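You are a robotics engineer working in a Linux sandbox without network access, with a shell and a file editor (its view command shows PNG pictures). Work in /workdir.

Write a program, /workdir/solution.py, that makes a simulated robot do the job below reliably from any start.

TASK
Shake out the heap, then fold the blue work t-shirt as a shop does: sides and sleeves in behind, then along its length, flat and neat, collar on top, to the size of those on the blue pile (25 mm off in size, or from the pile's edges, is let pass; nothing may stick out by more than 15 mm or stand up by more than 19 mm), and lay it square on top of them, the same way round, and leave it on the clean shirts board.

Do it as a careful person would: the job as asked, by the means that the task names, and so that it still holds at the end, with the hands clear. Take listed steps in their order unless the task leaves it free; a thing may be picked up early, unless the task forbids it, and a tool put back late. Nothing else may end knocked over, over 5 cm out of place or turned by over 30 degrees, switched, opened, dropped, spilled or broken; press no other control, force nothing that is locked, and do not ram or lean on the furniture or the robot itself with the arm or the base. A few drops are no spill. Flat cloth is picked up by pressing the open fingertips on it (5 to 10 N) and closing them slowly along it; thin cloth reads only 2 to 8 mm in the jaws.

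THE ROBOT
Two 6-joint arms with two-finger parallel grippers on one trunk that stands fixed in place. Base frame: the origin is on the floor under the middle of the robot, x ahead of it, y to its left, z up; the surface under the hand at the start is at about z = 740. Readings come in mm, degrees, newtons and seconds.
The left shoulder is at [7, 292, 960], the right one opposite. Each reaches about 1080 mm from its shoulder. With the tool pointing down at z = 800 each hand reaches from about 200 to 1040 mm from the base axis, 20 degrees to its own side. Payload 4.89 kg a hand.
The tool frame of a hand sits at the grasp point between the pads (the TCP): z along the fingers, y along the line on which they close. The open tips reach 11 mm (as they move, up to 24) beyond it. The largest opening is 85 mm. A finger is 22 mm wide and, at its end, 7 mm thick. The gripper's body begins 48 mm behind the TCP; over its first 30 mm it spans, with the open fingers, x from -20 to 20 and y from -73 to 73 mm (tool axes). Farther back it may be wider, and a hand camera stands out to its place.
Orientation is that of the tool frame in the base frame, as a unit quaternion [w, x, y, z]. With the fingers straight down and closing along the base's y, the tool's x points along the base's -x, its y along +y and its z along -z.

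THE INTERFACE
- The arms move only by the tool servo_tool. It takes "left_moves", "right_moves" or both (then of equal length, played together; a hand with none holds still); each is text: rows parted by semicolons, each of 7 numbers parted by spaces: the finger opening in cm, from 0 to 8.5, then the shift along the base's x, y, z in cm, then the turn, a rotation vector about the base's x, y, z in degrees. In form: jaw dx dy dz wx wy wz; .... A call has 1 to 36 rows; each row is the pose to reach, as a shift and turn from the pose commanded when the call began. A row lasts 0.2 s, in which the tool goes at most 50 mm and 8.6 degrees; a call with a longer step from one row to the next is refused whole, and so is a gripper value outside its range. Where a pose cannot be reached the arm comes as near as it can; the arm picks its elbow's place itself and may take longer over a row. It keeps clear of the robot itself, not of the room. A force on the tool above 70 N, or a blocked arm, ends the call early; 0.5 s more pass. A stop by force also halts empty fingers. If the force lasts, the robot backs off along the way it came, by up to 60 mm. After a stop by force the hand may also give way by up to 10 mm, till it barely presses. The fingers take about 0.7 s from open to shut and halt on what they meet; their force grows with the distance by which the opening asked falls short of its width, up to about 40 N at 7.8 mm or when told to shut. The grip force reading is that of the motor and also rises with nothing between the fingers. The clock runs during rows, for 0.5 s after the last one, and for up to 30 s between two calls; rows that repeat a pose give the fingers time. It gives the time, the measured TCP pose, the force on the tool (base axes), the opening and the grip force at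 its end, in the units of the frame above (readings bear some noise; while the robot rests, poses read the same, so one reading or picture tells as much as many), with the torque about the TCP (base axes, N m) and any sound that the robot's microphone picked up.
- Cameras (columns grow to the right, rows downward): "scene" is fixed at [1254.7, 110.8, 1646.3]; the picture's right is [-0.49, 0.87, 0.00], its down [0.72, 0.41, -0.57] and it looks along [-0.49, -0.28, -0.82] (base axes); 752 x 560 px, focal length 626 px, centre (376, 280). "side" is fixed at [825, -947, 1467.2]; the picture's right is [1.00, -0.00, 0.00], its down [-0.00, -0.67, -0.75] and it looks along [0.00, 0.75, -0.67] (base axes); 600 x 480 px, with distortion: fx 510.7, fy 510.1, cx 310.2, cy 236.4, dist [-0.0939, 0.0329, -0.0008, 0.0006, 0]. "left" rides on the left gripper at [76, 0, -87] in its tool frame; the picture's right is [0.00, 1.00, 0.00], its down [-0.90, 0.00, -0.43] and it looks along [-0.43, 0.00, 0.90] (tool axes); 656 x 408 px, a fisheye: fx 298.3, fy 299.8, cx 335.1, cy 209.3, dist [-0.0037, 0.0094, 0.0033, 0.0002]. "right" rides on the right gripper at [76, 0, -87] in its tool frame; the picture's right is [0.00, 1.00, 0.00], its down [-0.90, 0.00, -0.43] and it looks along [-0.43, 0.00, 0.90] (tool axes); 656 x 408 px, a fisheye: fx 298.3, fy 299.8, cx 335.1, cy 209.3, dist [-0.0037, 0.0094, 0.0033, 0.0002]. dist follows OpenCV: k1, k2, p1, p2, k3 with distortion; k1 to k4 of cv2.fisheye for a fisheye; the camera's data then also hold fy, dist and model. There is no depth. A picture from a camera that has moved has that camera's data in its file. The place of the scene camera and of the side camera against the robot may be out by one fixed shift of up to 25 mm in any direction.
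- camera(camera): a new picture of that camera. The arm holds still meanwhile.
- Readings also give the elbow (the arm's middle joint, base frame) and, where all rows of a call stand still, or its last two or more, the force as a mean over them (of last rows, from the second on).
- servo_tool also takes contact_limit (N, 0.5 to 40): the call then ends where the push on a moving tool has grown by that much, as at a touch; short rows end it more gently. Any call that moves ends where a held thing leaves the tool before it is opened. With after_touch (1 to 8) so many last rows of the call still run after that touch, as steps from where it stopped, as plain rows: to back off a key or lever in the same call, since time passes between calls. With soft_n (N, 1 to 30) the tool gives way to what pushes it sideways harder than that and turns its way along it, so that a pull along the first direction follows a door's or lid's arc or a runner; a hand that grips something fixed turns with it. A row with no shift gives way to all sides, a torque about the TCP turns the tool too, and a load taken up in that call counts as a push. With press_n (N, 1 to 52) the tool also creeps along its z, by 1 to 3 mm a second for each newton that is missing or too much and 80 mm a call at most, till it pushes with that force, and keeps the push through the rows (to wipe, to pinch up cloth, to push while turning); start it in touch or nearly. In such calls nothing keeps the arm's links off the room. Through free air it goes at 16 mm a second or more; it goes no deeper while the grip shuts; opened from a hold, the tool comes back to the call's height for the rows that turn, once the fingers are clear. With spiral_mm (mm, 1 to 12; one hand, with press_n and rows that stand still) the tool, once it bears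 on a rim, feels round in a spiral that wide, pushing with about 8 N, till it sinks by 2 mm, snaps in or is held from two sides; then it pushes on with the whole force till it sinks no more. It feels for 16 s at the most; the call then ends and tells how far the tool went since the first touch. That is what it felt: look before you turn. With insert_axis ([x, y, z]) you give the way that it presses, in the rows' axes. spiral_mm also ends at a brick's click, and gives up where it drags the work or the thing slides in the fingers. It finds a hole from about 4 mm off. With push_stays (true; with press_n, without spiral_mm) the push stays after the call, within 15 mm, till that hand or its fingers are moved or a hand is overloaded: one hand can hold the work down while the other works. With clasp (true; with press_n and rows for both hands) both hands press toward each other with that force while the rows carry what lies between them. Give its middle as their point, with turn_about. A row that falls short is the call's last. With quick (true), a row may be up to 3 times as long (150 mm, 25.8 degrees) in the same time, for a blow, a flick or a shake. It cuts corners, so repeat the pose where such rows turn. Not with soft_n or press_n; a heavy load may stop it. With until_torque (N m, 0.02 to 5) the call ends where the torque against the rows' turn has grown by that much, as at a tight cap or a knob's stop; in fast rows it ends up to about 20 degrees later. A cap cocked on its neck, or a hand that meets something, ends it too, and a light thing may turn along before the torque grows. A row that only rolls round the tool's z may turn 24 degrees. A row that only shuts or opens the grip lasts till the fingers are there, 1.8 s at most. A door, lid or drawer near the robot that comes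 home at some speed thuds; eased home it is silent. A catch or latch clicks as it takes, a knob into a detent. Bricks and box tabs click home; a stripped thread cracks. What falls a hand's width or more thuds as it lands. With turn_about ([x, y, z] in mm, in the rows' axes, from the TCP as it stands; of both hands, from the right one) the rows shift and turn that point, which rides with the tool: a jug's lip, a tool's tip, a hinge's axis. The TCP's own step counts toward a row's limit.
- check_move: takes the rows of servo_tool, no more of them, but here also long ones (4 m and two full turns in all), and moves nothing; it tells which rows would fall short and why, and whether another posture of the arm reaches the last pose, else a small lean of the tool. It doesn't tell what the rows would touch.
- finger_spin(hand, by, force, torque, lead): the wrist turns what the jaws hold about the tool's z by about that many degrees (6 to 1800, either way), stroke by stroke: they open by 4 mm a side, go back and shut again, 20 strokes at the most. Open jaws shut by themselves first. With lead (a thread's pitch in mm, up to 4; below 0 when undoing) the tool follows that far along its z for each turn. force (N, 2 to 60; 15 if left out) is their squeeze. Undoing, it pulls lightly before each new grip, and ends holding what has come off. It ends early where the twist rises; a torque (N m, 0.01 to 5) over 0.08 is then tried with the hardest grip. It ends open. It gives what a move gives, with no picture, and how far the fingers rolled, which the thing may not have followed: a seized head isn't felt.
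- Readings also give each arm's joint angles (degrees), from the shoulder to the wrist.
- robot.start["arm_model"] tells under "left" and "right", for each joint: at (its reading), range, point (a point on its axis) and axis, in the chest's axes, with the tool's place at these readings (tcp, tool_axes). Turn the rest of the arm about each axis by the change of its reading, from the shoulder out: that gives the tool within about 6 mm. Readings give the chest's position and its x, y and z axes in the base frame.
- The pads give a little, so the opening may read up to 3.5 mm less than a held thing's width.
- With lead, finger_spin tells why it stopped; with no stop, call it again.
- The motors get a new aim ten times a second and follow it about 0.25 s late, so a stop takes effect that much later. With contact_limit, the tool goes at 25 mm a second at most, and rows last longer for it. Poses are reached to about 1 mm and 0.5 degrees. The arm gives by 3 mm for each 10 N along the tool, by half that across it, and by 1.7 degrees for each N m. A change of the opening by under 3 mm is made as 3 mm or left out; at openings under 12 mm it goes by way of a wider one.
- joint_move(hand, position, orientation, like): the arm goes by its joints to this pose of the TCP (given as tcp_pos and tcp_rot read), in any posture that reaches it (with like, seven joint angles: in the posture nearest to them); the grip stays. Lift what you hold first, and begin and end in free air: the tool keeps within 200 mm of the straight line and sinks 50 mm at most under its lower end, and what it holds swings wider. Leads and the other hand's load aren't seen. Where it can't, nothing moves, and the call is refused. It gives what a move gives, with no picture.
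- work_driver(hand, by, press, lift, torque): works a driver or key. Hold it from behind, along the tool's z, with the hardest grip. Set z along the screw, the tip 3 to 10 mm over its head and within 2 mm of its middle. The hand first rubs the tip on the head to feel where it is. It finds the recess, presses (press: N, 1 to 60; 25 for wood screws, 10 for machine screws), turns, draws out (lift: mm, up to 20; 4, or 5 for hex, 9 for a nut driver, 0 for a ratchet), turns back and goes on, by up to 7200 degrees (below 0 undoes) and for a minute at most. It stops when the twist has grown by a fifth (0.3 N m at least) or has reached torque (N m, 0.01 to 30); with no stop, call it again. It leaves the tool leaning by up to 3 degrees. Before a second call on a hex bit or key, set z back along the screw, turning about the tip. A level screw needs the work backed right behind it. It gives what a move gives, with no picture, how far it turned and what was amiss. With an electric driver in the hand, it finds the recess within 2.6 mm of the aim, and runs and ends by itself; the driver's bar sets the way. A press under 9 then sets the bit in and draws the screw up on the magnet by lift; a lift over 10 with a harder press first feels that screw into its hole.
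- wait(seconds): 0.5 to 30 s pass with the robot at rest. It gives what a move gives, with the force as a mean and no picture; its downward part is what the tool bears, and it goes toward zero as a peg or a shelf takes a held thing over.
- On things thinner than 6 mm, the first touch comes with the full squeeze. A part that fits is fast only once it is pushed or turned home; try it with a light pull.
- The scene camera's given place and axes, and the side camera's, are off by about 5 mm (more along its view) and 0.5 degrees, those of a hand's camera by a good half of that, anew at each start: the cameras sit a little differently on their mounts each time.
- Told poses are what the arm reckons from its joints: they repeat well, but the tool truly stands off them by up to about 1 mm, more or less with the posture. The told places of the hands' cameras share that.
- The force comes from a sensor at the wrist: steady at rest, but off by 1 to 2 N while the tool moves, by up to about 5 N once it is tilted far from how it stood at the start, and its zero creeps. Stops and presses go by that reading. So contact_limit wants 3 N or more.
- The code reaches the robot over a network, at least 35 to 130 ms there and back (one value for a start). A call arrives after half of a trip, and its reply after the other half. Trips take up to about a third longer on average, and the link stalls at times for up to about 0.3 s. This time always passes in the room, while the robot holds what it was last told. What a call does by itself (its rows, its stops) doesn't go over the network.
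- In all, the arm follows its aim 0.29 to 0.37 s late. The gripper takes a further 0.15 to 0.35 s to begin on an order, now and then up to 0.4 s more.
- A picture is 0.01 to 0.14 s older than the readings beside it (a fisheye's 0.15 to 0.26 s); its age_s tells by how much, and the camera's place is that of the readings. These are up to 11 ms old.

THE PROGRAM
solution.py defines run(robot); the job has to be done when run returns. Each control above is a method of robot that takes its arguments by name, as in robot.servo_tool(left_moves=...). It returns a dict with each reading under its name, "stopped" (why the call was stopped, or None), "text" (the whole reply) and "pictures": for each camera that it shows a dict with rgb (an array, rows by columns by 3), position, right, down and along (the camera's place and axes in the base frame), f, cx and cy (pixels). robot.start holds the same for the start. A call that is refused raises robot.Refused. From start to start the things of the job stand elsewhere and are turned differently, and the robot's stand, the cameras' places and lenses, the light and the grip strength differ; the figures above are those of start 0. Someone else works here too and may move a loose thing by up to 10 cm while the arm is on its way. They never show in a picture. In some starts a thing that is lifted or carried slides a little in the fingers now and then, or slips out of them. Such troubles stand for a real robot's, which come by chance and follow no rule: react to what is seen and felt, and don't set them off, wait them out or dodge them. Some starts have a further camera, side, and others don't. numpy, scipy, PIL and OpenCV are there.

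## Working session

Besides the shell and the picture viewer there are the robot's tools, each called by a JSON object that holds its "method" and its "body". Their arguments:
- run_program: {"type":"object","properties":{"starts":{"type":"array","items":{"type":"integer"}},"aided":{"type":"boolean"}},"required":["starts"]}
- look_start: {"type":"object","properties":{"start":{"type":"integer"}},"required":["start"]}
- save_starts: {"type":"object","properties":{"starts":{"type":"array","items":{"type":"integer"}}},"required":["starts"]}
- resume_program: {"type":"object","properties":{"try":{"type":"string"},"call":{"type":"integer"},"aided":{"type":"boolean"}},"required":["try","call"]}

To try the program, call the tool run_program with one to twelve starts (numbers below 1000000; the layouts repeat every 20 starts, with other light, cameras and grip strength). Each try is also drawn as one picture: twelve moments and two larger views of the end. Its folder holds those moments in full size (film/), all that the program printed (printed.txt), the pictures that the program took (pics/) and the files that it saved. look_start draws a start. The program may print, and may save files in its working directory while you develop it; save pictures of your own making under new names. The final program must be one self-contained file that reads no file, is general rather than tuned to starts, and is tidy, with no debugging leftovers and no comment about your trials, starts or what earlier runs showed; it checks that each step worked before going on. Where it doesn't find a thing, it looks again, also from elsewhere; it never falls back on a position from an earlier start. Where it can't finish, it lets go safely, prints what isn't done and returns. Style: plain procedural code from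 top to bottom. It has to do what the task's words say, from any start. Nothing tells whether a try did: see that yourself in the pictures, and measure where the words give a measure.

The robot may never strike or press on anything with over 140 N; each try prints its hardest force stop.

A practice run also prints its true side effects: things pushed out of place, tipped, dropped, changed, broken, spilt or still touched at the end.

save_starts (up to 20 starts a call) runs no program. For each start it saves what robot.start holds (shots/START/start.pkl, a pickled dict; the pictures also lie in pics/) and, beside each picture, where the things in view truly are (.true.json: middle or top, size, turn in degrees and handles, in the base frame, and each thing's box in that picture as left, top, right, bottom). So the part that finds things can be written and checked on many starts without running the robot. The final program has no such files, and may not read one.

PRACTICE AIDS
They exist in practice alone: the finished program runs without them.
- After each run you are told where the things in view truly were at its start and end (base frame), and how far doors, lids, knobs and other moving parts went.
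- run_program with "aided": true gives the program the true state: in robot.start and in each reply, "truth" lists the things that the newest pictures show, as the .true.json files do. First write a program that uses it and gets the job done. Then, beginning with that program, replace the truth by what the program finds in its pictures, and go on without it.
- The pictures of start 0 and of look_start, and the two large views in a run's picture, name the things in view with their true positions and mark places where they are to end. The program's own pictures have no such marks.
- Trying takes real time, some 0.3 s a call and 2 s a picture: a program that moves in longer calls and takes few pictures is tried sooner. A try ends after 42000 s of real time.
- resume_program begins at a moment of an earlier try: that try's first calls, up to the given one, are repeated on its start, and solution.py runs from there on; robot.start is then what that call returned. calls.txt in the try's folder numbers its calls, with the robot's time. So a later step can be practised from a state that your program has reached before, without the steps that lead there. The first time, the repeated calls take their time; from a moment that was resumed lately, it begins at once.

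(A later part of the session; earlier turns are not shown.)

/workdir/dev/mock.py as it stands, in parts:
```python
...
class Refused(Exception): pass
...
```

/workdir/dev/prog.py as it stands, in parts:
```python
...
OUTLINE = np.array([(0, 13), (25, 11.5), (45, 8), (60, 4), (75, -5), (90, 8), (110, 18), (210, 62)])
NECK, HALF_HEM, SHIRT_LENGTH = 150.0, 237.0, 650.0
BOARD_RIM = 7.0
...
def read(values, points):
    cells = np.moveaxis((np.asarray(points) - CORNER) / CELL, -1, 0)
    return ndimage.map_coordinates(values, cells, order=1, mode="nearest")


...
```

View /workdir/v/b.png

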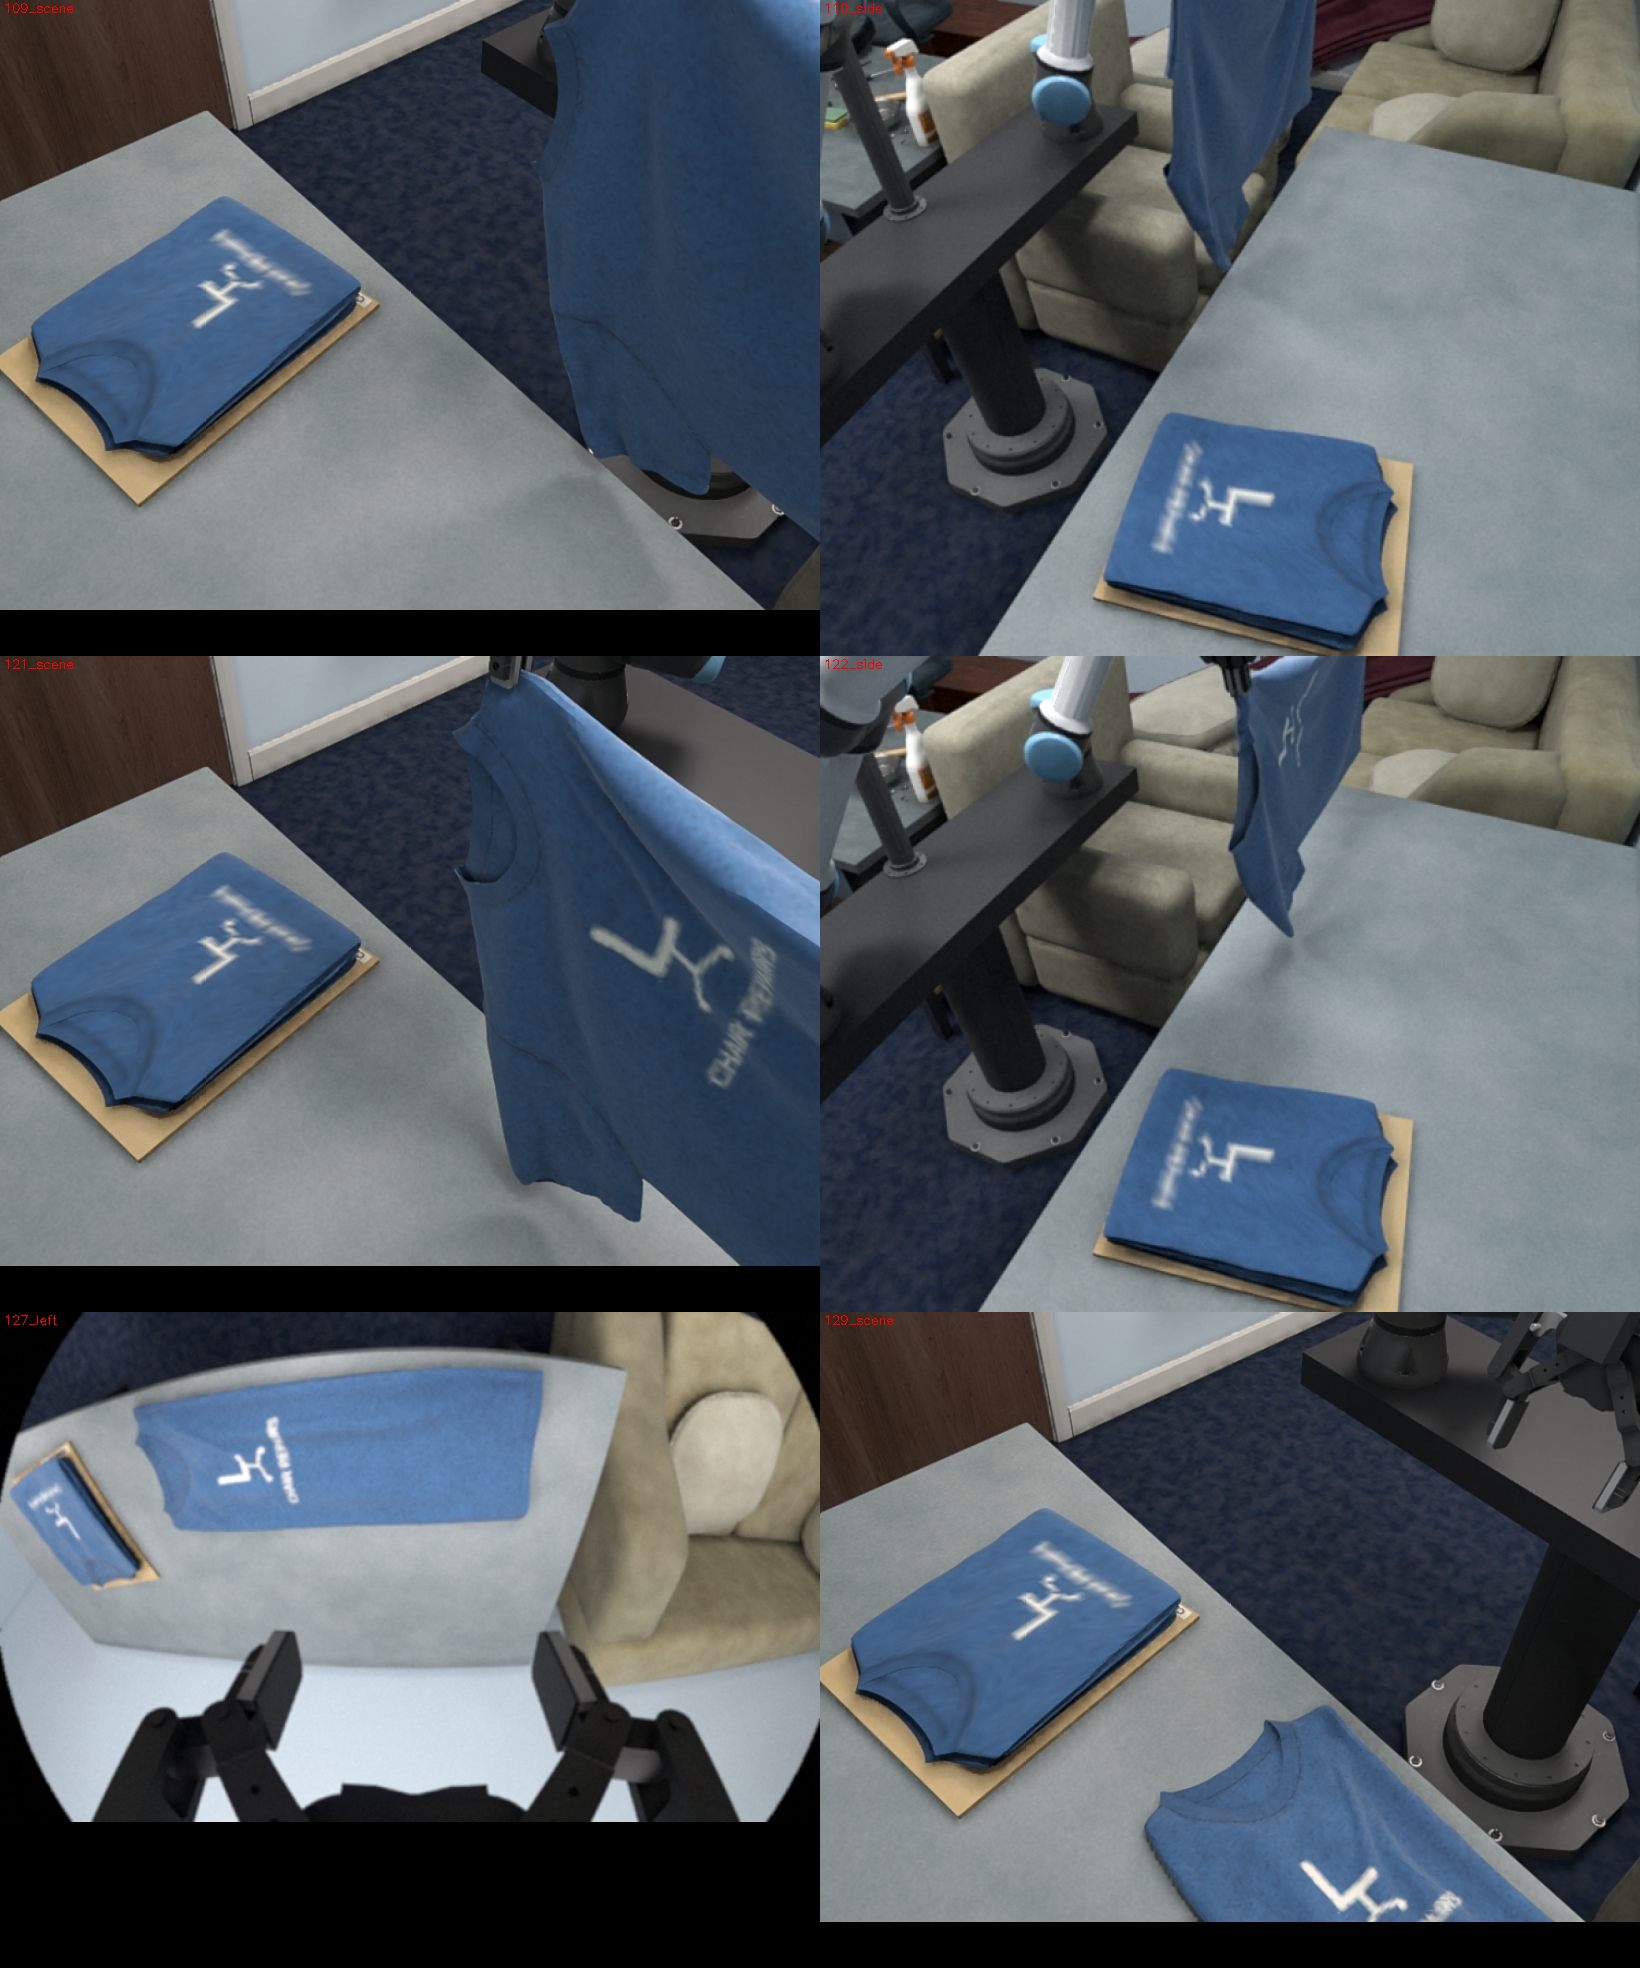

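```bash
cd /workdir; cat sim/cloth.py; cat sim/world.py
```

```text
"""my own rough cloth model (mm, s, kg, mN) for designing motions"""
import numpy as np, cv2
from scipy.spatial import Delaunay
from jit import jit, aligned
def v4(a):
    a=np.asarray(a,float); o=aligned((len(a),4)); o[:,:a.shape[1]]=a; return o
def i32(a): return np.ascontiguousarray(a,np.int32)
@jit
def advance(x:'V',v:'V',n:'i',E:'I',L:'V',ne:'i',Bi:'I',Bk:'V',nb:'i',acc:'V',Ci:'I',Cw:'V',Cn:'V',nc:'i',Gi:'I',Gw:'V',Gp:'V',Gv:'V',Gf:'V',ng:'i',box:'V',nbox:'i',dt:'f',ks:'f',kd:'f',h:'f',mu:'f',ns:'i',nrm:'V',air:'f'):
    for i in range(n):
        q=dot(v[i],nrm[i])
        acc[i]=(0,0,-9810)-v[i]*0.35-nrm[i]*(q*(abs(q)+300.)*air)
    for j in range(nb):
        k=j*4
        a=Bi[k]; b=Bi[k+1]; c=Bi[k+2]; d=Bi[k+3]; w=Bk[j]
        u=(x[b]-x[a]+(v[b]-v[a])*0.004)*Y(w)+(x[c]-x[a]+(v[c]-v[a])*0.004)*Z(w)+(x[d]-x[a]+(v[d]-v[a])*0.004)*W(w)
        acc[a]-=u*X(w); acc[b]-=u*Y(w); acc[c]-=u*Z(w); acc[d]-=u*W(w)
    for it in range(ns):
        for i in range(n): v[i]+=acc[i]*dt
        for j in range(ne):
            a=E[j*2]; b=E[j*2+1]
            u=x[b]-x[a]; l=sqrt(sq(u)); u=u/l
            l-=L[j]; u=u*(max(l,l*0.12)*ks+dot(v[b]-v[a],u)*kd)
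            v[a]+=u; v[b]-=u
        for j in range(nc):
            k=j*4
            a=Ci[k]; b=Ci[k+1]; c=Ci[k+2]; d=Ci[k+3]; w=Cw[j]; m=Cn[j]
            g=dot((x[b]-x[a])*Y(w)+(x[c]-x[a])*Z(w)+(x[d]-x[a])*W(w),m)-h
            if g>1.2: continue
            u=v[a]*X(w)+v[b]*Y(w)+v[c]*Z(w)+v[d]*W(w); q=dot(u,m)
            if g<0.: g=g*0.06
            p=-g/dt-q
            if p>0.:
                u=u-m*q; l=sqrt(sq(u))+0.0001
                u=(m*p-u*min(1.,mu*p/l))/(sq(w)+W(w)*W(w))
                v[a]+=u*X(w); v[b]+=u*Y(w); v[c]+=u*Z(w); v[d]+=u*W(w)
        for j in range(ng):
            k=j*3
            a=Gi[k]; b=Gi[k+1]; c=Gi[k+2]; w=Gw[j]; Gp[j]+=Gv[j]*dt
            u=(Gp[j]-x[a]*X(w)-x[b]*Y(w)-x[c]*Z(w))*(0.15/dt)+(Gv[j]-v[a]*X(w)-v[b]*Y(w)-v[c]*Z(w))*0.3
            u=u*min(1.,dt*W(w)/(sqrt(sq(u))+0.001)); Gf[j]+=u; v[a]+=u*X(w); v[b]+=u*Y(w); v[c]+=u*Z(w)
        for j in range(nbox):
            o=box[j*5]; ex=box[j*5+1]; ey=box[j*5+2]; sz=box[j*5+3]; bm=box[j*5+4]; top=Z(o)+Z(sz)+3.
            for i in range(n):
                if Z(x[i])>top: continue
                u=x[i]-o; r=dot(u,ex)*(1,0,0)+dot(u,ey)*(0,1,0)+Z(u)*(0,0,1); e=max(abs(r)-sz+W(sz),0.); l=sqrt(sq(e))+0.0001; g=l-W(sz)-1.
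                if g>1.5: continue
                e=e*r/(abs(r)+0.0001)/l; m=ex*X(e)+ey*Y(e)+(0,0,1)*Z(e)
                if g<0.: g=g*0.06
                q=dot(v[i],m); p=-g/dt-q
                if p>0.:
                    u=v[i]-m*q; l=sqrt(sq(u))+0.0001
                    v[i]+=m*p-u*min(1.,bm*p/l)
        for i in range(n): x[i]+=v[i]*dt
    return 0
@jit
def edges(x:'V',E:'I',mid:'V',key:'F',ne:'i',far:'f',span:'f',Ci:'I',Cw:'V',Cn:'V',nc:'i',cap:'i'):
    for i in range(ne):
        o=mid[i]; lim=key[i]+W(o)+span+far; r=W(o)+far; a=E[i*2]; b=E[i*2+1]; p=x[b]-x[a]; pp=sq(p)
        for j in range(i+1,ne):
            if key[j]>lim: break
            q=mid[j]; t=r+W(q)
            if sq(q-o)>t*t: continue
            c=E[j*2]; d=E[j*2+1]
            if a==c or a==d or b==c or b==d: continue
            q=x[d]-x[c]; u=x[a]-x[c]; pq=dot(p,q); qq=sq(q); den=pp*qq-pq*pq
            if den<0.004*pp*qq: continue
            s=(pq*dot(q,u)-qq*dot(p,u))/den
            if s<-0.08 or s>1.08: continue
            t=(pp*dot(q,u)-pq*dot(p,u))/den
            if t<-0.08 or t>1.08: continue
            u=u+p*s-q*t; l=sqrt(sq(u))
            if l<far and l>0.02 and nc<cap:
                k=nc*4; Ci[k]=a; Ci[k+1]=b; Ci[k+2]=c; Ci[k+3]=d; Cn[nc]=u/l
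                Cw[nc]=(1.-s)*(1,0,0)+s*(0,1,0)+(t-1.)*(0,0,1)-t*Cw[cap]; nc+=1
    return nc
@jit
def faces(x:'V',T:'I',mid:'V',lo:'I',hi:'I',order:'I',xs:'V',nt:'i',far:'f',Ci:'I',Cw:'V',Cn:'V',nc:'i',cap:'i'):
    for i in range(nt):
        o=mid[i]; r=W(o)+far; r=r*r; b=T[i*3]; c=T[i*3+1]; d=T[i*3+2]; p=x[c]-x[b]; q=x[d]-x[b]; m=cross(p,q); mm=sq(m)+0.001; l=sqrt(mm)
        for j in range(lo[i],hi[i]):
            if sq(xs[j]-o)>r: continue
            a=order[j]
            if a==b or a==c or a==d: continue
            u=x[a]-x[b]; g=dot(u,m)/l
            if abs(g)>far: continue
            s=dot(cross(u,q),m)/mm; t=dot(cross(p,u),m)/mm
            if s>-0.08 and t>-0.08 and s+t<1.08 and abs(g)>0.02 and nc<cap:
                k=nc*4; Ci[k]=a; Ci[k+1]=b; Ci[k+2]=c; Ci[k+3]=d; Cn[nc]=m*(g/abs(g)/l)
                Cw[nc]=(1,0,0)+(s+t-1.)*(0,1,0)-s*(0,0,1)-t*Cw[cap]; nc+=1
    return nc
@jit
def prep(x:'V',E:'I',ne:'i',T:'I',nt:'i',em:'V',tm:'V',nrm:'V',n:'i',w:'V'):
    for i in range(ne):
        p=x[E[i*2]]; q=x[E[i*2+1]]; em[i]=(p+q)*0.5+w[0]*(0.55*sqrt(sq(p-q)))
    for i in range(n): nrm[i]=0.
    for i in range(nt):
        a=T[i*3]; b=T[i*3+1]; c=T[i*3+2]; o=(x[a]+x[b]+x[c])/3.; tm[i]=o+w[0]*sqrt(max(max(sq(x[a]-o),sq(x[b]-o)),sq(x[c]-o)))
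        p=cross(x[b]-x[a],x[c]-x[a]); nrm[a]+=p; nrm[b]+=p; nrm[c]+=p
    for i in range(n): nrm[i]=nrm[i]/sqrt(sq(nrm[i])+0.01)
    return 0
@jit
def raster(P:'V',A:'V',T:'I',nt:'i',zb:'F',out:'V',idb:'I',w:'i',h:'i'):
    for i in range(nt):
        a=P[T[i*3]]; b=P[T[i*3+1]]; c=P[T[i*3+2]]
        if min(min(Z(a),Z(b)),Z(c))<1.: continue
        lo=max(min(min(a,b),c),0.); hi=max(max(a,b),c)+1.; p=b-a; q=c-a; den=X(p)*Y(q)-Y(p)*X(q)
        if abs(den)<0.0001: continue
        for j in range(int(Y(lo)),int(min(Y(hi),h*1.))):
            for k in range(int(X(lo)),int(min(X(hi),w*1.))):
                u=k*1.-X(a); v=j*1.-Y(a); s=(u*Y(q)-v*X(q))/den; t=(X(p)*v-Y(p)*u)/den
                if s>=0. and t>=0. and s+t<=1.:
                    z=Z(a)+s*Z(p)+t*Z(q); m=j*w+k
                    if z<zb[m]:
                        zb[m]=z; out[m]=A[T[i*3]]*(1.-s-t)+A[T[i*3+1]]*s+A[T[i*3+2]]*t; idb[m]=i*2
                        if den>0.: idb[m]+=1
    return 0
HALF=[((0,13),0),((45,8),0),((75,-4),1),((92,9),1),((208,62),1),((372,177),0),((288,293),1),((237.5,272),1),((237.5,650),0),((0,650),0)]
class Cloth:
    def __init__(s,layers=1,cell=22,ks=170.,bend=2.5,mu=.6,mut=.6,mass=.17,air=.0012):
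        pts=[];seam=[]
        for i,((a,sa),(b,_)) in enumerate(zip(HALF,HALF[1:])):
            n=max(1,round(np.hypot(*np.subtract(a,b))/cell))
            for k in range(n): pts.append(np.add(a,np.subtract(b,a)*k/n)); seam.append(sa or (k==0 and i>0 and HALF[i-1][1]))
        pts=np.array(pts); rim=np.vstack([pts,[[0,650]],pts[:0:-1]*[-1,1]]); seam=seam+[0]+seam[:0:-1]; poly=rim.astype(np.float32)
        g=[(u+(j%2)*cell/2,v) for j,v in enumerate(np.arange(650,0,-cell*.866)) for u in np.arange(-20,20)*cell]
        uv=np.vstack([rim]+[p for p in g if cv2.pointPolygonTest(poly,p,True)>cell*.55]); T=Delaunay(uv).simplices
        for _ in range(8):
            acc=np.zeros_like(uv); c=np.zeros(len(uv))
            for k in range(3): np.add.at(acc,T[:,k],uv[T].mean(1)); np.add.at(c,T[:,k],1)
            uv[len(rim):]=(acc/c[:,None])[len(rim):]; T=Delaunay(uv).simplices
            T=T[[cv2.pointPolygonTest(poly,tuple(p),True)>1 for p in uv[T].mean(1)]]
        s.layer=np.zeros(len(T),int); s.side=np.zeros(len(uv)); sets=[T]
        if layers==2:
            sm=np.zeros(len(uv),bool); sm[:len(rim)]=seam; mp=np.arange(len(uv)); mp[~sm]=len(uv)+np.arange((~sm).sum())
            s.side=np.r_[np.where(sm,0,1),-np.ones((~sm).sum())]; uv=np.vstack([uv,uv[~sm]]); sets.append(mp[T]); s.layer=np.repeat([0,1],len(T)); T=np.vstack(sets)
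        s.layers=layers; s.uv=uv; s.T=i32(T); s.n=len(uv); s.m=mass/s.n; E=set(); Bi=[];Bk=[]
        def cot(a,b): return (a@b)/abs(a[0]*b[1]-a[1]*b[0])
        for tr in sets:
            d={}
            for t in tr:
                for k in range(3): d.setdefault(tuple(sorted((t[k],t[k-1]))),[]).append(t[k-2])
            E|=set(d)
            for (a,b),o in d.items():
                if len(o)==2:
                    c,e=o; e0,e1,e2,e3,e4=uv[b]-uv[a],uv[c]-uv[a],uv[e]-uv[a],uv[c]-uv[b],uv[e]-uv[b]
                    c1,c2,c3,c4=cot(e0,e1),cot(e0,e2),cot(-e0,e3),cot(-e0,e4); A=(abs(e0[0]*e1[1]-e0[1]*e1[0])+abs(e0[0]*e2[1]-e0[1]*e2[0]))/2
                    Bi.append((a,b,c,e)); Bk.append(np.array([c3+c4,c1+c2,-c1-c3,-c2-c4])*np.sqrt(bend*2/layers/A/s.m))
        s.E=i32(sorted(E)); s.L=v4(np.repeat(np.linalg.norm(uv[s.E[:,0]]-uv[s.E[:,1]],axis=1)[:,None],4,1)); s.Bi=i32(Bi); s.Bk=v4(Bk)
        s.k=ks*2/layers; s.dt=min(4e-4,.6*np.sqrt(s.m/s.k)); s.ns=int(np.ceil(.003/s.dt)); s.dt=.003/s.ns; s.h=3.6/layers; s.mu=mu; s.air=air
        s.x=aligned((s.n,4)); s.v=aligned((s.n,4)); s.acc=aligned((s.n,4)); s.nrm=aligned((s.n,4)); s.cap=60000
        s.Ci=np.zeros(s.cap*4,np.int32); s.Cw=aligned((s.cap+1,4)); s.Cw[-1,3]=1; s.Cn=aligned((s.cap,4)); s.em=aligned((len(s.E),4)); s.tm=aligned((len(T),4)); s.es=aligned((len(s.E),4)); s.xs=aligned((s.n,4))
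        s.mut=mut; s.boxes=[((985,0,690),0,(400,760,50),mut),((900,0,-50),0,(3000,3000,50),mut)]
    def flat(s,origin,down,z=745,face=1):
        d=np.array([np.cos(np.radians(down)),np.sin(np.radians(down))]); l=np.array([d[1],-d[0]])*face
        s.x[:,:2]=origin+s.uv[:,:1]*l+s.uv[:,1:]*d; s.x[:,2]=z+s.side*face*1.2; s.v[:]=0
    def step(s,Gi,Gw,Gp,Gv):
        prep(s.x,s.E,len(s.E),s.T,len(s.T),s.em,s.tm,s.nrm,s.n,s.Cw[-1:]); ax=np.argmax(np.ptp(s.x[::9],axis=0)); far=s.h+2+min(5,.003*abs(s.v).max())
        o=np.argsort(s.em[:,ax]); s.es[:]=s.em[o]
        nc=edges(s.x,s.E[o],s.es,s.es[:,ax].copy(),len(o),far,s.em[:,3].max(),s.Ci,s.Cw,s.Cn,0,s.cap)
        o=i32(np.argsort(s.x[:,ax])); s.xs[:]=s.x[o]; k=s.xs[:,ax].copy(); r=s.tm[:,3]+far
        nc=faces(s.x,s.T,s.tm,i32(np.searchsorted(k,s.tm[:,ax]-r)),i32(np.searchsorted(k,s.tm[:,ax]+r)),o,s.xs,len(s.T),far,s.Ci,s.Cw,s.Cn,nc,s.cap)
        if getattr(s,'_b',None)!=s.boxes:
            s._b=list(s.boxes); rows=[]
            for c,yaw,sz,mu in s.boxes[::-1]:
                a=np.radians(yaw); rows+=[(*c,0),(np.cos(a),np.sin(a),0,0),(-np.sin(a),np.cos(a),0,0),(*sz,14),(mu,)*4]
            s.box=v4(rows)
        Gf=aligned((len(Gi)+1,4)); s.nc=nc
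        advance(s.x,s.v,s.n,s.E,s.L,len(s.E),s.Bi,s.Bk,len(s.Bi),s.acc,s.Ci,s.Cw,s.Cn,nc,Gi,Gw,Gp,Gv,Gf,len(Gi),s.box,len(s.boxes),s.dt,s.k*s.dt/s.m,.06,s.h,s.mu,s.ns,s.nrm,s.air)
        return -Gf[:-1,:3]*s.m/.003/1000
    def ray(s,o,d,lo,hi):
        P=s.x[:,:3].astype(float)[s.T]; p,q,u=P[:,1]-P[:,0],P[:,2]-P[:,0],o-P[:,0]; h=np.cross(d,q); det=(p*h).sum(1)+1e-9
        a=(u*h).sum(1)/det; g=np.cross(u,p); b=g@d/det; t=(q*g).sum(1)/det; k=np.where((a>=0)&(b>=0)&(a+b<=1)&(t>lo)&(t<hi))[0]
        return [(t[i],i,(1-a[i]-b[i],a[i],b[i])) for i in k[np.argsort(t[k])]]
    def at(s,u,v): return s.x[np.argmin(((s.uv-(u,v))**2).sum(1)),:3].astype(float)
"""stand-in robot with my cloth model and a plain renderer"""
import sys; sys.path[:0]=['/workdir/sim','/workdir/dev']
from cloth import *; from mock import *; from geo import project
import json
TEX=np.zeros((700,800),np.uint8); cv2.putText(TEX,'CHAIR REPAIRS',(310,305),0,.8,255,3); cv2.polylines(TEX,[np.array([[425,150],[420,215],[375,215],[400,215],[400,255],[370,268],[400,255],[430,268]])],0,255,9)
RIB=np.zeros((700,800),np.uint8); cv2.ellipse(RIB,(400,0),(78,72),0,0,180,255,3); cv2.ellipse(RIB,(400,0),(98,92),0,0,180,255,2)
SEAM=np.zeros((700,800),np.uint8)
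for g in(1,-1): cv2.line(SEAM,(400+g*208,65),(400+g*237,272),255,2)
def rays(p):
    h,w=p['rgb'].shape[:2]; u,v=np.meshgrid((np.arange(w)-p['cx'])/p['f'],(np.arange(h)-p['cy'])/p.get('fy',p['f']))
    if p.get('model')=='fisheye':
        r=np.hypot(u,v)+1e-9; t=r.copy(); k=p['dist']
        for _ in range(4): q=t*t; t=r/(1+q*(k[0]+q*(k[1]+q*(k[2]+q*k[3]))))
        u,v,z=u/r*np.sin(t),v/r*np.sin(t),np.cos(t)
    else: z=np.ones_like(u)
    d=u[...,None]*p['right']+v[...,None]*p['down']+z[...,None]*p['along']; return d/np.linalg.norm(d,axis=2,keepdims=True)
def view(eye,at,w=480,h=400,f=520,up=(0,0,1)):
    a=np.subtract(at,eye)*1.; a/=np.linalg.norm(a); r=np.cross(a,up); r/=np.linalg.norm(r)
    return dict(rgb=np.zeros((h,w,3)),position=np.array(eye,float),along=a,right=r,down=np.cross(a,r),f=f,cx=w/2,cy=h/2)
PILE=np.array([(-186,-143),(153,-143),(186,-78),(173,0),(186,78),(153,143),(-186,143)],np.float32)
class World(Mock):
    def __init__(s,k,**kw):
        s.c=Cloth(**kw); s.c.flat((900,0),90); s.grip={h:[] for h in SIDE}; s.F={h:np.zeros(3) for h in SIDE}; s.film=[]; s.every=0; s.still=0; s.all_layers=True
        th=[t for f in('scene','side') for t in(json.load(open(f'/workdir/shots/{k}/pics/000_{f}.true.json'))['things'] if f in pickle.load(open(f'/workdir/shots/{k}/start.pkl','rb'))['pictures'] else [])]
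        b=[t for t in th if 'board' in t['name']][0]; s.board=[*b['top'][:2],(b['yaw']+180)%180-90]
        super().__init__(k); s.q={h:s.p[h].copy() for h in SIDE}; s.Q=copy.deepcopy(s.R); s.ww=dict(s.w); s.hist=[]; s.tf=0
    def truth(s):
        c=s.c; P=c.x[:,:3]
        return [dict(name='blue work t-shirt',centre=P.mean(0).tolist(),top_z=int(P[:,2].max()),lies_open=0,neck=c.at(0,13).tolist(),own_corners=[c.at(*p).tolist() for p in[(237,650),(-237,650),(-347,160),(347,160)]])]
    def width(s,h): return max(s.ww[h],3.) if s.grip[h] else s.ww[h]
    def reply(s,*a,**k):
        r=super().reply(*a,**k)
        for h in SIDE: r[h+'_wrist_force']=list(s.F[h]); r[h+'_finger_force']=38. if s.w[h]<1 else 0.
        return r
    def take(s,h):
        P,R,w=s.q[h],s.Q[h],s.ww[h]; out=[]; tip=P+R[:,2]*(24.2-57+np.sqrt(57**2-(w/2-5)**2)); floor=740
        a=np.radians(s.board[2]); d=tip[:2]-s.board[:2]
        if abs(d@(np.cos(a),np.sin(a)))<186 and abs(d@(-np.sin(a),np.cos(a)))<143: floor=788
        if tip[2]<floor+22:
            for e in(8,-8):
                for f in(0,.8,-.8):
                    o=tip+R[:,1]*f*w/2+R[:,0]*e; o[2]=floor+45; hits=s.c.ray(o,np.array([0,0,-1.]),0,46)
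                    for j,(t,i,b) in enumerate(hits):
                        up=s.c.h*(len(hits)-j-.5); out.append([i,b,None,np.array([e,np.sign(f)*(up+3),20-(w*.36+up if f==0 else 0)]),5000 if f==0 else 60])
        else:
            for e in(8,-8):
                for z in(18,0):
                    hits=s.c.ray(P+R[:,0]*e+R[:,2]*z,R[:,1],-w/2,w/2)
                    for j,(t,i,b) in enumerate(hits): out.append([i,b,None,np.array([e,(j-(len(hits)-1)/2)*s.c.h,z]),5000])
        for g in out: g[2]=R.T@(np.array(g[1])@s.c.x[s.c.T[g[0]],:3]-P)
        s.grip[h]=out; s.w0=getattr(s,'w0',{}); s.w0[h]=w
    def step(s,dt,kw):
        c=s.c; n=round(dt/.003); x,y,a=s.board; c.boxes=c.boxes[:2]+[((x,y,729),a,(198,153,20),.5),((x-8*np.cos(np.radians(a)),y-8*np.sin(np.radians(a)),748),a,(190,147,40),c.mu)]
        p0,R0,_=s.prev; rv={h:Rot.from_matrix(s.R[h]@R0[h].T).as_rotvec() for h in SIDE}; F={h:0 for h in SIDE}
        for i0 in range(0,n,5):
            m=min(5,n-i0); u=(i0+m)/n; Gi=[];Gw=[];A=[];B=[];own=[]
            def spots(h):
                f=min(1,s.ww[h]/s.w0[h]); f=np.array([f,f,1-np.sqrt(1-f*f)]); return np.array([s.q[h]+s.Q[h]@(g[2]*f+g[3]*(1-f)) for g in s.grip[h]])
            for h in SIDE:
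                if s.w[h]<s.ww[h]-1 and not s.grip[h] and (s.w[h]<12 or kw.get('press_n')) and s.ww[h]>12: s.take(h)
                if s.w[h]>12 and s.w[h]>s.ww[h] and s.grip[h] and s.ww[h]>8: s.grip[h]=[]; s.still=0
                if s.grip[h]: A+=list(spots(h))
                k=1-np.exp(-m*.003/.09); s.q[h]=s.q[h]+k*(p0[h]+u*(s.p[h]-p0[h])-s.q[h]); aim=cv2.Rodrigues(rv[h]*u)[0]@R0[h]
                s.Q[h]=cv2.Rodrigues(cv2.Rodrigues(aim@s.Q[h].T)[0]*k)[0]@s.Q[h]; s.ww[h]+=np.clip(s.w[h]-s.ww[h],-(60 if s.grip[h] else 120)*m*.003,120*m*.003)
                if s.grip[h]: B+=list(spots(h)); Gi+=[c.T[g[0]] for g in s.grip[h]]; Gw+=[(*g[1],g[4]/c.m) for g in s.grip[h]]; own+=[h]*len(s.grip[h])
            Gv=(np.array(B)-A)/(m*.003) if A else np.zeros((0,3))
            if abs(Gv).max(initial=0)>1 or np.percentile(abs(c.v),99)>12: s.still=0
            s.still+=m*.003
            if s.still<.4:
                a=(i32(Gi).reshape(-1,3),v4(np.reshape(Gw,(-1,4))),v4(np.reshape(A,(-1,3))),v4(Gv))
                for _ in range(m): f=c.step(*a)
                for h in SIDE: s.F[h]=s.F[h]*.8+.2*f[[o==h for o in own]].sum(0) if own else np.zeros(3)
        if s.every and s.t-s.tf>=s.every-.01: s.tf=s.t; s.film.append((s.t,c.x.copy(),copy.deepcopy(s.q),copy.deepcopy(s.Q),list(s.board)))
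    def draw(s,p,frame=None,tint=True):
        c=s.c; _,x,q,Q,board=frame or (0,c.x,s.q,s.Q,s.board); d=rays(p); o=p['position']; H,Wd=d.shape[:2]; im=np.zeros((H,Wd,3),np.float32); im[:]=(190,200,205); zb=np.full((H,Wd),1e5,np.float32)
        def plane(ax,v,col,inside=lambda P:True):
            t=(v-o[ax])/(d[...,ax]+1e-12); m=(t>0)&(t<zb)&inside(o+t[...,None]*d); im[m]=col; zb[m]=t[m]
        plane(2,0,(32,38,62)); plane(0,1400,(195,210,220)); plane(2,740,(150,155,150),lambda P:(abs(P[...,0]-985)<400)&(abs(P[...,1])<760))
        a=np.radians(board[2]); M=np.array([[np.cos(a),-np.sin(a)],[np.sin(a),np.cos(a)]])
        plane(2,749,(215,170,110),lambda P:(abs((P[...,:2]-board[:2])@M)<(195,150)).all(-1))
        def pile(P):
            l=(P[...,:2]-board[:2])@M+(8,0); v=abs(l[...,1]); return (l[...,0]>-186)&(v<143)&(l[...,0]<np.interp(v,[0,78,143],[173,186,153]))
        for z in(755,766,777): plane(2,z,(25,45,80),pile)
        plane(2,788,(84,116,150),pile)
        uv,ok=project(p,x[:,:3]); P=v4(np.c_[uv,np.where(ok,np.linalg.norm(x[:,:3]-o,axis=1),0)]); N=np.zeros((c.n,3)); tn=np.cross(x[c.T[:,1],:3]-x[c.T[:,0],:3],x[c.T[:,2],:3]-x[c.T[:,0],:3])
        for k in range(3): np.add.at(N,c.T[:,k],tn)
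        N/=np.linalg.norm(N,axis=1,keepdims=True)+1e-9; out=aligned((H*Wd,4)); idb=np.full(H*Wd,-1,np.int32); z0=zb.copy()
        raster(P,v4(np.c_[c.uv,abs(N@(.3,.35,.887))]),c.T,len(c.T),zb,out,idb,Wd,H); m=idb>=0; A=out[m]; front=idb[m]%2==0
        col=np.where(front[:,None]|(not tint),(84,116,150),(60,135,130)); ij=(np.clip(A[:,1],0,699).astype(int),np.clip(400-A[:,0],0,799).astype(int))
        outer=front&(c.layer[idb[m]//2]==0); col[outer&(TEX[ij]>0)]=235; col[(outer&(RIB[ij]>0))|(SEAM[ij]>0)]=(45,75,115); im.reshape(-1,3)[m]=col*(.55+.5*A[:,2:3])*(1 if tint or p['along'][2]<-.3 else .6)
        if tint: u=out[:,:2].reshape(H,Wd,2); im[((cv2.dilate(u,np.ones((2,2)))-cv2.erode(u,np.ones((2,2)))).max(2)>22)&m.reshape(H,Wd)]*=.5
        im=np.clip(im,0,255).astype(np.uint8)
        for h in SIDE:
            for g in(1,-1):
                w=(s.ww[h] if frame is None else 4)/2+4; e,ok=project(p,[q[h]+Q[h]@(0,g*w,20),q[h]+Q[h]@(0,g*(w+8),-48)])
                if ok.all(): cv2.line(im,*[tuple(v) for v in e.astype(int).tolist()],(25,25,25),int(np.clip(12*p['f']/np.linalg.norm(q[h]-o),2,40)))
        return im
    def servo_tool(s,**kw):
        if not kw.get('turn_about'): return super().servo_tool(**kw)
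        r=np.array([r.split() for r in kw['left_moves'].split(';')],float); piv=s.p['right']+kw['turn_about']; a=np.radians(s.board[2]); l=np.array([-np.sin(a),np.cos(a),0])
        p0={h:s.p[h]-l*((s.p[h]+24*s.R[h][:,2]-[*s.board[:2],0])@l-SIDE[h]*161) for h in SIDE}; print('clasp gaps',[round(float((s.p[h]-p0[h])@l*SIDE[h]),1) for h in SIDE]); out={}
        for h in SIDE: out[h+'_moves']='; '.join(' '.join(map(str,(0,*(piv+10*q[1:4]+Rot.from_rotvec(q[4:],degrees=True).apply(p0[h]-piv)-s.p[h])/10,*q[4:]))) for q in r)
        on=np.median(s.c.x[:,2])>775; st=s.step; s.step=lambda *a:None; Mock.servo_tool(s,**out); del s.step; s.q=copy.deepcopy(s.p); s.Q=copy.deepcopy(s.R)
        M=Rot.from_rotvec(r[-1,4:],degrees=True); s.board=[*(piv+10*r[-1,1:4]+M.apply([*s.board[:2],piv[2]]-piv))[:2],s.board[2]+r[-1,6]]
        if on: s.c.x[:,:3]=piv+10*r[-1,1:4]+M.apply(s.c.x[:,:3]-piv)
        return s.reply()
    def camera(s,camera):
        s.n+=1; p=dict(s.start['pictures'][camera])
        if camera in SIDE:
            R=s.Q[camera]; p.update(position=s.q[camera]+R@(76,0,-87),right=R[:,1],down=R@(-.903,0,-.43),along=R@(-.43,0,.903))
        p['rgb']=cv2.GaussianBlur(s.draw(p,tint=False),(0,0),.8); return {k:v for k,v in s.reply(pics={camera:p}).items() if k in('pictures','text','stopped','truth')}
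    def shots(s,frame=None,kinds='tf'):
        V={'t':view((850,200,2400),(850,200,740),f=760,w=520,h=340,up=(1,0,0)),'f':view((-1200,200,1500),(650,200,1100),f=760,w=520,h=340),'s':view((750,2300,1250),(750,200,1000),f=1000,w=520,h=340),'p':view((760,-245,2000),(760,-245,788),f=900,w=520,h=340,up=(0,1,0))}
        return [s.draw(V[k],frame)[:,:,::-1].copy() for k in kinds]
def f_(p): return p['f']
```

```bash
cd /workdir; cat dev/geo.py | head -40; cat dev/mont.py; cat > dev/rm.py <<'E'
"""rm.py: re-map real pictures at 1.25 mm with a grid"""
import sys,json,cv2,numpy as np
G={}; exec(open('/workdir/dev/prog.py').read(),G)
def load(f):
    p=json.load(open(f[:-4]+'.json')); p['rgb']=cv2.imread(f)[...,::-1].copy(); p['position']=np.array(p['position']); return p
def remap(f,x0,x1,y0,y1,h=0,c=1.25):
    g=np.dstack([*np.mgrid[x1:x0:-c,y1:y0:-c],np.full((int(np.ceil((x1-x0)/c)),int(np.ceil((y1-y0)/c))),740.+h)])
    im=np.ascontiguousarray(np.clip(G['redraw'](load(f),g),0,255).astype(np.uint8)[...,::-1])
    for x in range(int(x0//50+1)*50,x1,50):
        for y in range(int(y0//50+1)*50,y1,50): cv2.circle(im,(int((y1-y)/c),int((x1-x)/c)),1+(x%100==0 and y%100==0),(0,0,255),-1)
    return im
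if __name__=='__main__':
    r='/workdir/runs/011_start115/pics/'
    a=[np.hstack([remap(r+l,540,1140,300,760,3),remap(r+rr,540,1140,-120,300,3)]) for l,rr in(('102_left.png','103_right.png'),('115_left.png','116_right.png'))]
    b=[np.hstack([remap(r+'127_left.png',540,1000,300,760,h),remap(r+'128_right.png',540,1000,-120,300,h)]) for h in(3,12)]
    cv2.imwrite('/workdir/v/a.png',np.vstack([np.hstack(a),np.hstack(b)]))
E
python3 dev/rm.py
```

```text
import numpy as np, cv2, pickle, json
def project(p, P):
    P=np.asarray(P,float); d=P-np.asarray(p['position'])
    x=d@np.asarray(p['right']); y=d@np.asarray(p['down']); z=d@np.asarray(p['along'])
    f=p['f']; fy=p.get('fy',f); k=p.get('dist')
    if p.get('model')=='fisheye':
        r=np.hypot(x,y)+1e-9; t=np.arctan2(r,z); t2=t*t
        td=t*(1+t2*(k[0]+t2*(k[1]+t2*(k[2]+t2*k[3]))))
        u=x/r*td; v=y/r*td; ok=t<1.2
    else:
        zz=np.maximum(z,1e-6); u=x/zz; v=y/zz; ok=(z>1)&(u*u+v*v<1.2)
        if k is not None:
            r2=u*u+v*v; g=1+r2*(k[0]+r2*(k[1]+r2*k[4]))
            u,v=u*g+2*k[2]*u*v+k[3]*(r2+2*u*u), v*g+k[2]*(r2+2*v*v)+2*k[3]*u*v
    return np.stack([p['cx']+f*u,p['cy']+fy*v],-1),ok
def top(p,z=740,x0=400,x1=1500,y0=-1000,y1=1100,s=2.0):
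    xs=np.arange(x1,x0,-s); ys=np.arange(y1,y0,-s)
    X,Y=np.meshgrid(xs,ys,indexing='ij')
    uv,ok=project(p,np.stack([X,Y,np.full_like(X,z)],-1))
    uv[~ok]=-10
    return cv2.remap(p['rgb'],uv[...,0].astype(np.float32),uv[...,1].astype(np.float32),cv2.INTER_LINEAR)
def grid(im,x1=1500,y1=1100,s=2.0,step=100):
    im=np.ascontiguousarray(im)
    for x in range(int(x1//step*step),-500,-step):
        r=int((x1-x)/s)
        if r<im.shape[0]:
            cv2.line(im,(0,r),(8,r),(255,255,0),1); cv2.putText(im,str(x),(10,r+4),0,.35,(255,255,0),1)
    for y in range(int(y1//step*step),-1500,-step):
        c=int((y1-y)/s)
        if c<im.shape[1]:
            cv2.line(im,(c,0),(c,8),(255,255,0),1); cv2.putText(im,str(y),(c-12,20),0,.35,(255,255,0),1)
    return im
def loadpic(path):
    p=json.load(open(path[:-4]+'.json')); p['rgb']=cv2.imread(path)[:,:,::-1].copy()
    for k in('position','right','down','along'): p[k]=np.array(p[k])
    return p
import sys,cv2,numpy as np,glob
def mont(files,out,cols=4,w=450,rot=False):
    ims=[]
    for f in files:
        im=cv2.imread(f) if isinstance(f,str) else f
        if rot: im=np.ascontiguousarray(np.rot90(im,rot))
        im=cv2.resize(im,(w,int(im.shape[0]*w/im.shape[1])),interpolation=cv2.INTER_AREA)
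        if isinstance(f,str): cv2.putText(im,f.replace('runs/','').replace('pics/','').replace('film/','').replace('.png','').replace('_start','s'),(3,12),0,.42,(0,0,255),1)
        ims.append(im)
    H=max(i.shape[0] for i in ims); ims=[np.pad(i,((0,H-i.shape[0]),(0,0),(0,0))) for i in ims]
    while len(ims)%cols: ims.append(ims[0]*0)
    cv2.imwrite(out,np.vstack([np.hstack(ims[k:k+cols]) for k in range(0,len(ims),cols)]))
if __name__=='__main__':
    mont(sys.argv[5:],sys.argv[1],int(sys.argv[2]),int(sys.argv[3]),int(sys.argv[4]))
```

View /workdir/v/a.png

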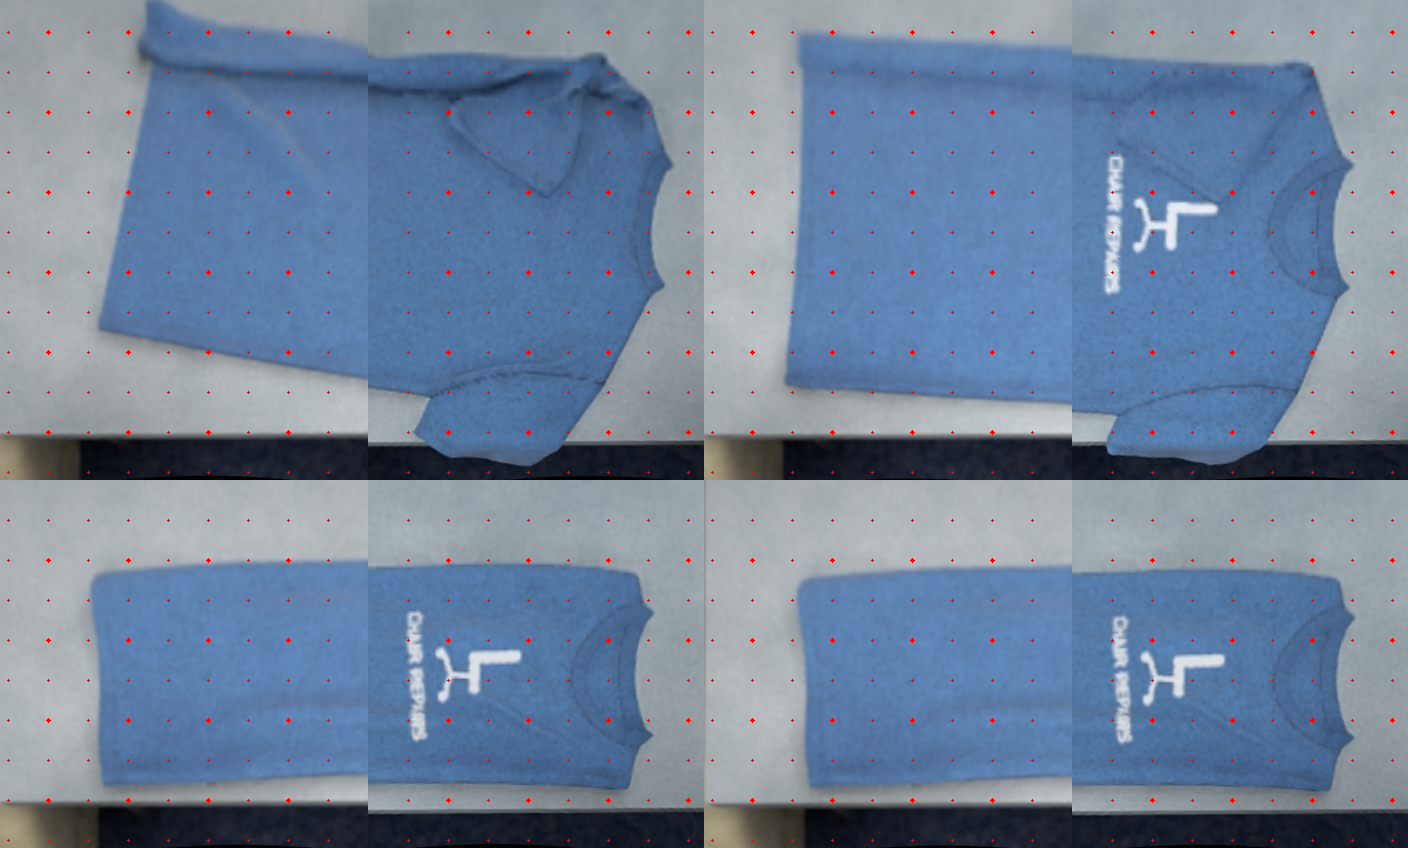

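```bash
cd /workdir
sed -i 's/((237.5,272),1),((237.5,650),0),((0,650),0)\]/((237.5,278),1),((237.5,688),0),((0,688),0)]/; s/\[\[0,650\]\]/[[0,688]]/; s/np.arange(650,0,-cell\*.866)/np.arange(688,0,-cell*.866)/; s/((288,293),1)/((288,300),1)/' sim/cloth.py; sed -i 's/(237,650),(-237,650)/(237,688),(-237,688)/' sim/world.py; sed -i 's/150.0, 237.0, 650.0/150.0, 237.0, 688.0/' dev/prog.py; cat dev/mock.py
```

```text
"""kinematic stand-in: checks rows for step size, reach, table and arm-arm clearance"""
import numpy as np, pickle, copy
from scipy.spatial.transform import Rotation as Rot
SIDE={'left':1,'right':-1}
def skeleton(h,P,R,w):
    B=np.array([60,SIDE[h]*420,960.]); z=R[:,2]; W=P-242*z-B; r=max(np.hypot(*W[:2]),135)
    az=np.arctan2(W[1],W[0])+SIDE[h]*np.arcsin(134/r); e=np.array([np.cos(az),np.sin(az),0]); n=np.array([-e[1],e[0],0])
    a=np.cross(z,n); bend=np.degrees(np.arcsin(min(1,np.linalg.norm(a)))); a/=np.linalg.norm(a); w2=W-100*a
    u,v=w2@e,w2[2]; d=np.hypot(u,v); roll=np.degrees(np.arctan2(R[:,0]@np.cross(a,z),-R[:,0]@a))
    dd=min(d,816.9); al=np.arctan2(v,u)+np.arccos(np.clip((425**2+dd*dd-392**2)/(2*425*dd),-1,1))
    el=425*(np.cos(al)*e+np.sin(al)*np.array([0,0,1.])); o=-SIDE[h]*n
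    caps=[(B+138*o,B+el+138*o,60),(B+el+7*o,B+w2-127*o,48),(B+w2-170*o,B+w2,45),(B+w2-45*a,B+W,45),(B+W-45*z,P-100*z,45),(P-87*z,P-87*z+80*R[:,0],22),
          (P-65*z-R[:,1]*45,P-65*z+R[:,1]*45,22)]+[(P-40*z+s*R[:,1]*(w/2+8),P+5*z+s*R[:,1]*(w/2+4),6) for s in(1,-1)]
    return d,roll,bend,90-np.degrees(al),caps
def pts(caps):
    t=np.linspace(0,1,9)[:,None]
    return np.vstack([a+(b-a)*t for a,b,r in caps]),np.repeat([r for a,b,r in caps],9)
class Refused(Exception): pass
class Mock:
    Refused=Refused
    def __init__(s,k):
        s.start=pickle.load(open(f'/workdir/shots/{k}/start.pkl','rb')); s.t=0; s.n=0; s.k=k
        s.p={h:np.array(s.start[h+'_tcp_pos']) for h in SIDE}; s.R={h:np.diag([-1.,1,-1]) for h in SIDE}; s.w={h:85. for h in SIDE}; s.roll={}
        s.start['truth']=s.truth()
    def truth(s): return []
    def step(s,dt,kw): pass
    def width(s,h): return max(s.w[h],3.)
    def reply(s,stopped=None,pics=None):
        r={'t':round(s.t,2),'stopped':stopped,'text':stopped or 't: 0','pictures':pics or {},'truth':s.truth()}
        for h in SIDE:
            x,y,z,w=Rot.from_matrix(s.R[h]).as_quat()
            r.update({h+'_tcp_pos':list(s.p[h]),h+'_tcp_rot':[w,x,y,z],h+'_wrist_force':[0,0,0],h+'_width':round(s.width(h),1),h+'_finger_force':5.,h+'_ft_torque':[0,0,0]})
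        return r
    def servo_tool(s,**kw):
        s.n+=1; rows={h:np.array([r.split() for r in kw[h+'_moves'].split(';')],float) for h in SIDE if h+'_moves' in kw}
        n=len(next(iter(rows.values()))); assert 1<=n<=36 and all(len(r)==n for r in rows.values()); q=3 if kw.get('quick') else 1
        assert not(kw.get('quick') and kw.get('press_n'))
        p0=copy.deepcopy(s.p); R0=copy.deepcopy(s.R); warn={}; stop=None
        for i in range(n):
            s.prev=(copy.deepcopy(s.p),copy.deepcopy(s.R),dict(s.w))
            for h,r in rows.items():
                p=p0[h]+10*r[i,1:4]; R=Rot.from_rotvec(r[i,4:],degrees=True).as_matrix()@R0[h]; assert 0<=r[i,0]<=8.5
                assert np.linalg.norm(p-s.p[h])<=50*q+.01,('step',s.n,i,h); assert np.degrees(Rot.from_matrix(R@s.R[h].T).magnitude())<=8.6*q,('turn',s.n,i,h)
                s.p[h],s.R[h],s.w[h]=p,R,10*r[i,0]
            P={}
            for h in SIDE:
                d,roll,bend,sh,caps=skeleton(h,s.p[h],s.R[h],s.w[h]); P[h]=pts(caps); c,r=P[h]
                def W(k,v,big):
                    if (h,k) not in warn or (v>warn[h,k][0])==big: warn[h,k]=(round(float(v)),i)
                if d>812: W('reach',d,True)
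                if d<230: W('close',d,False)
                if abs(roll)>172 or abs(roll-s.roll.get(h,roll))>90: W('roll',abs(roll),True)
                s.roll[h]=roll
                if bend<15: W('singular',bend,False)
                gap=np.hypot(np.maximum(585-c[:,0],0),np.maximum(c[:,2]-740,0))-r
                if gap[:-18].min()<8: W('table%d'%(gap[:-18].argmin()//9),gap[:-18].min(),False)
                g=(np.hypot(np.maximum(c[:,0]-170,0),np.maximum(abs(c[:,2]-770)-30,0))-r)[9:]
                if g.min()<20: W('beam',g.min(),False)
            D=np.linalg.norm(P['left'][0][:,None]-P['right'][0][None],axis=2)-P['left'][1][:,None]-P['right'][1][None]
            if D.min()<30: W('arms%d-%d'%tuple(v//9 for v in np.unravel_index(D.argmin(),D.shape)),D.min(),False)
            s.t+=.2; stop=s.step(.2,kw)
            if stop: break
        s.prev=(copy.deepcopy(s.p),copy.deepcopy(s.R),dict(s.w)); s.t+=.5; s.step(.5,{})
        if warn: print('WARN call',s.n,'of',n,'rows',warn,{h:np.round(s.p[h]).tolist() for h in rows})
        return s.reply(stop)
    def camera(s,camera):
        s.n+=1; return s.reply(pics={camera:s.start['pictures'][camera]})
    def wait(s,seconds):
        s.n+=1; s.t+=seconds; s.step(seconds,{}); return s.reply()
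```

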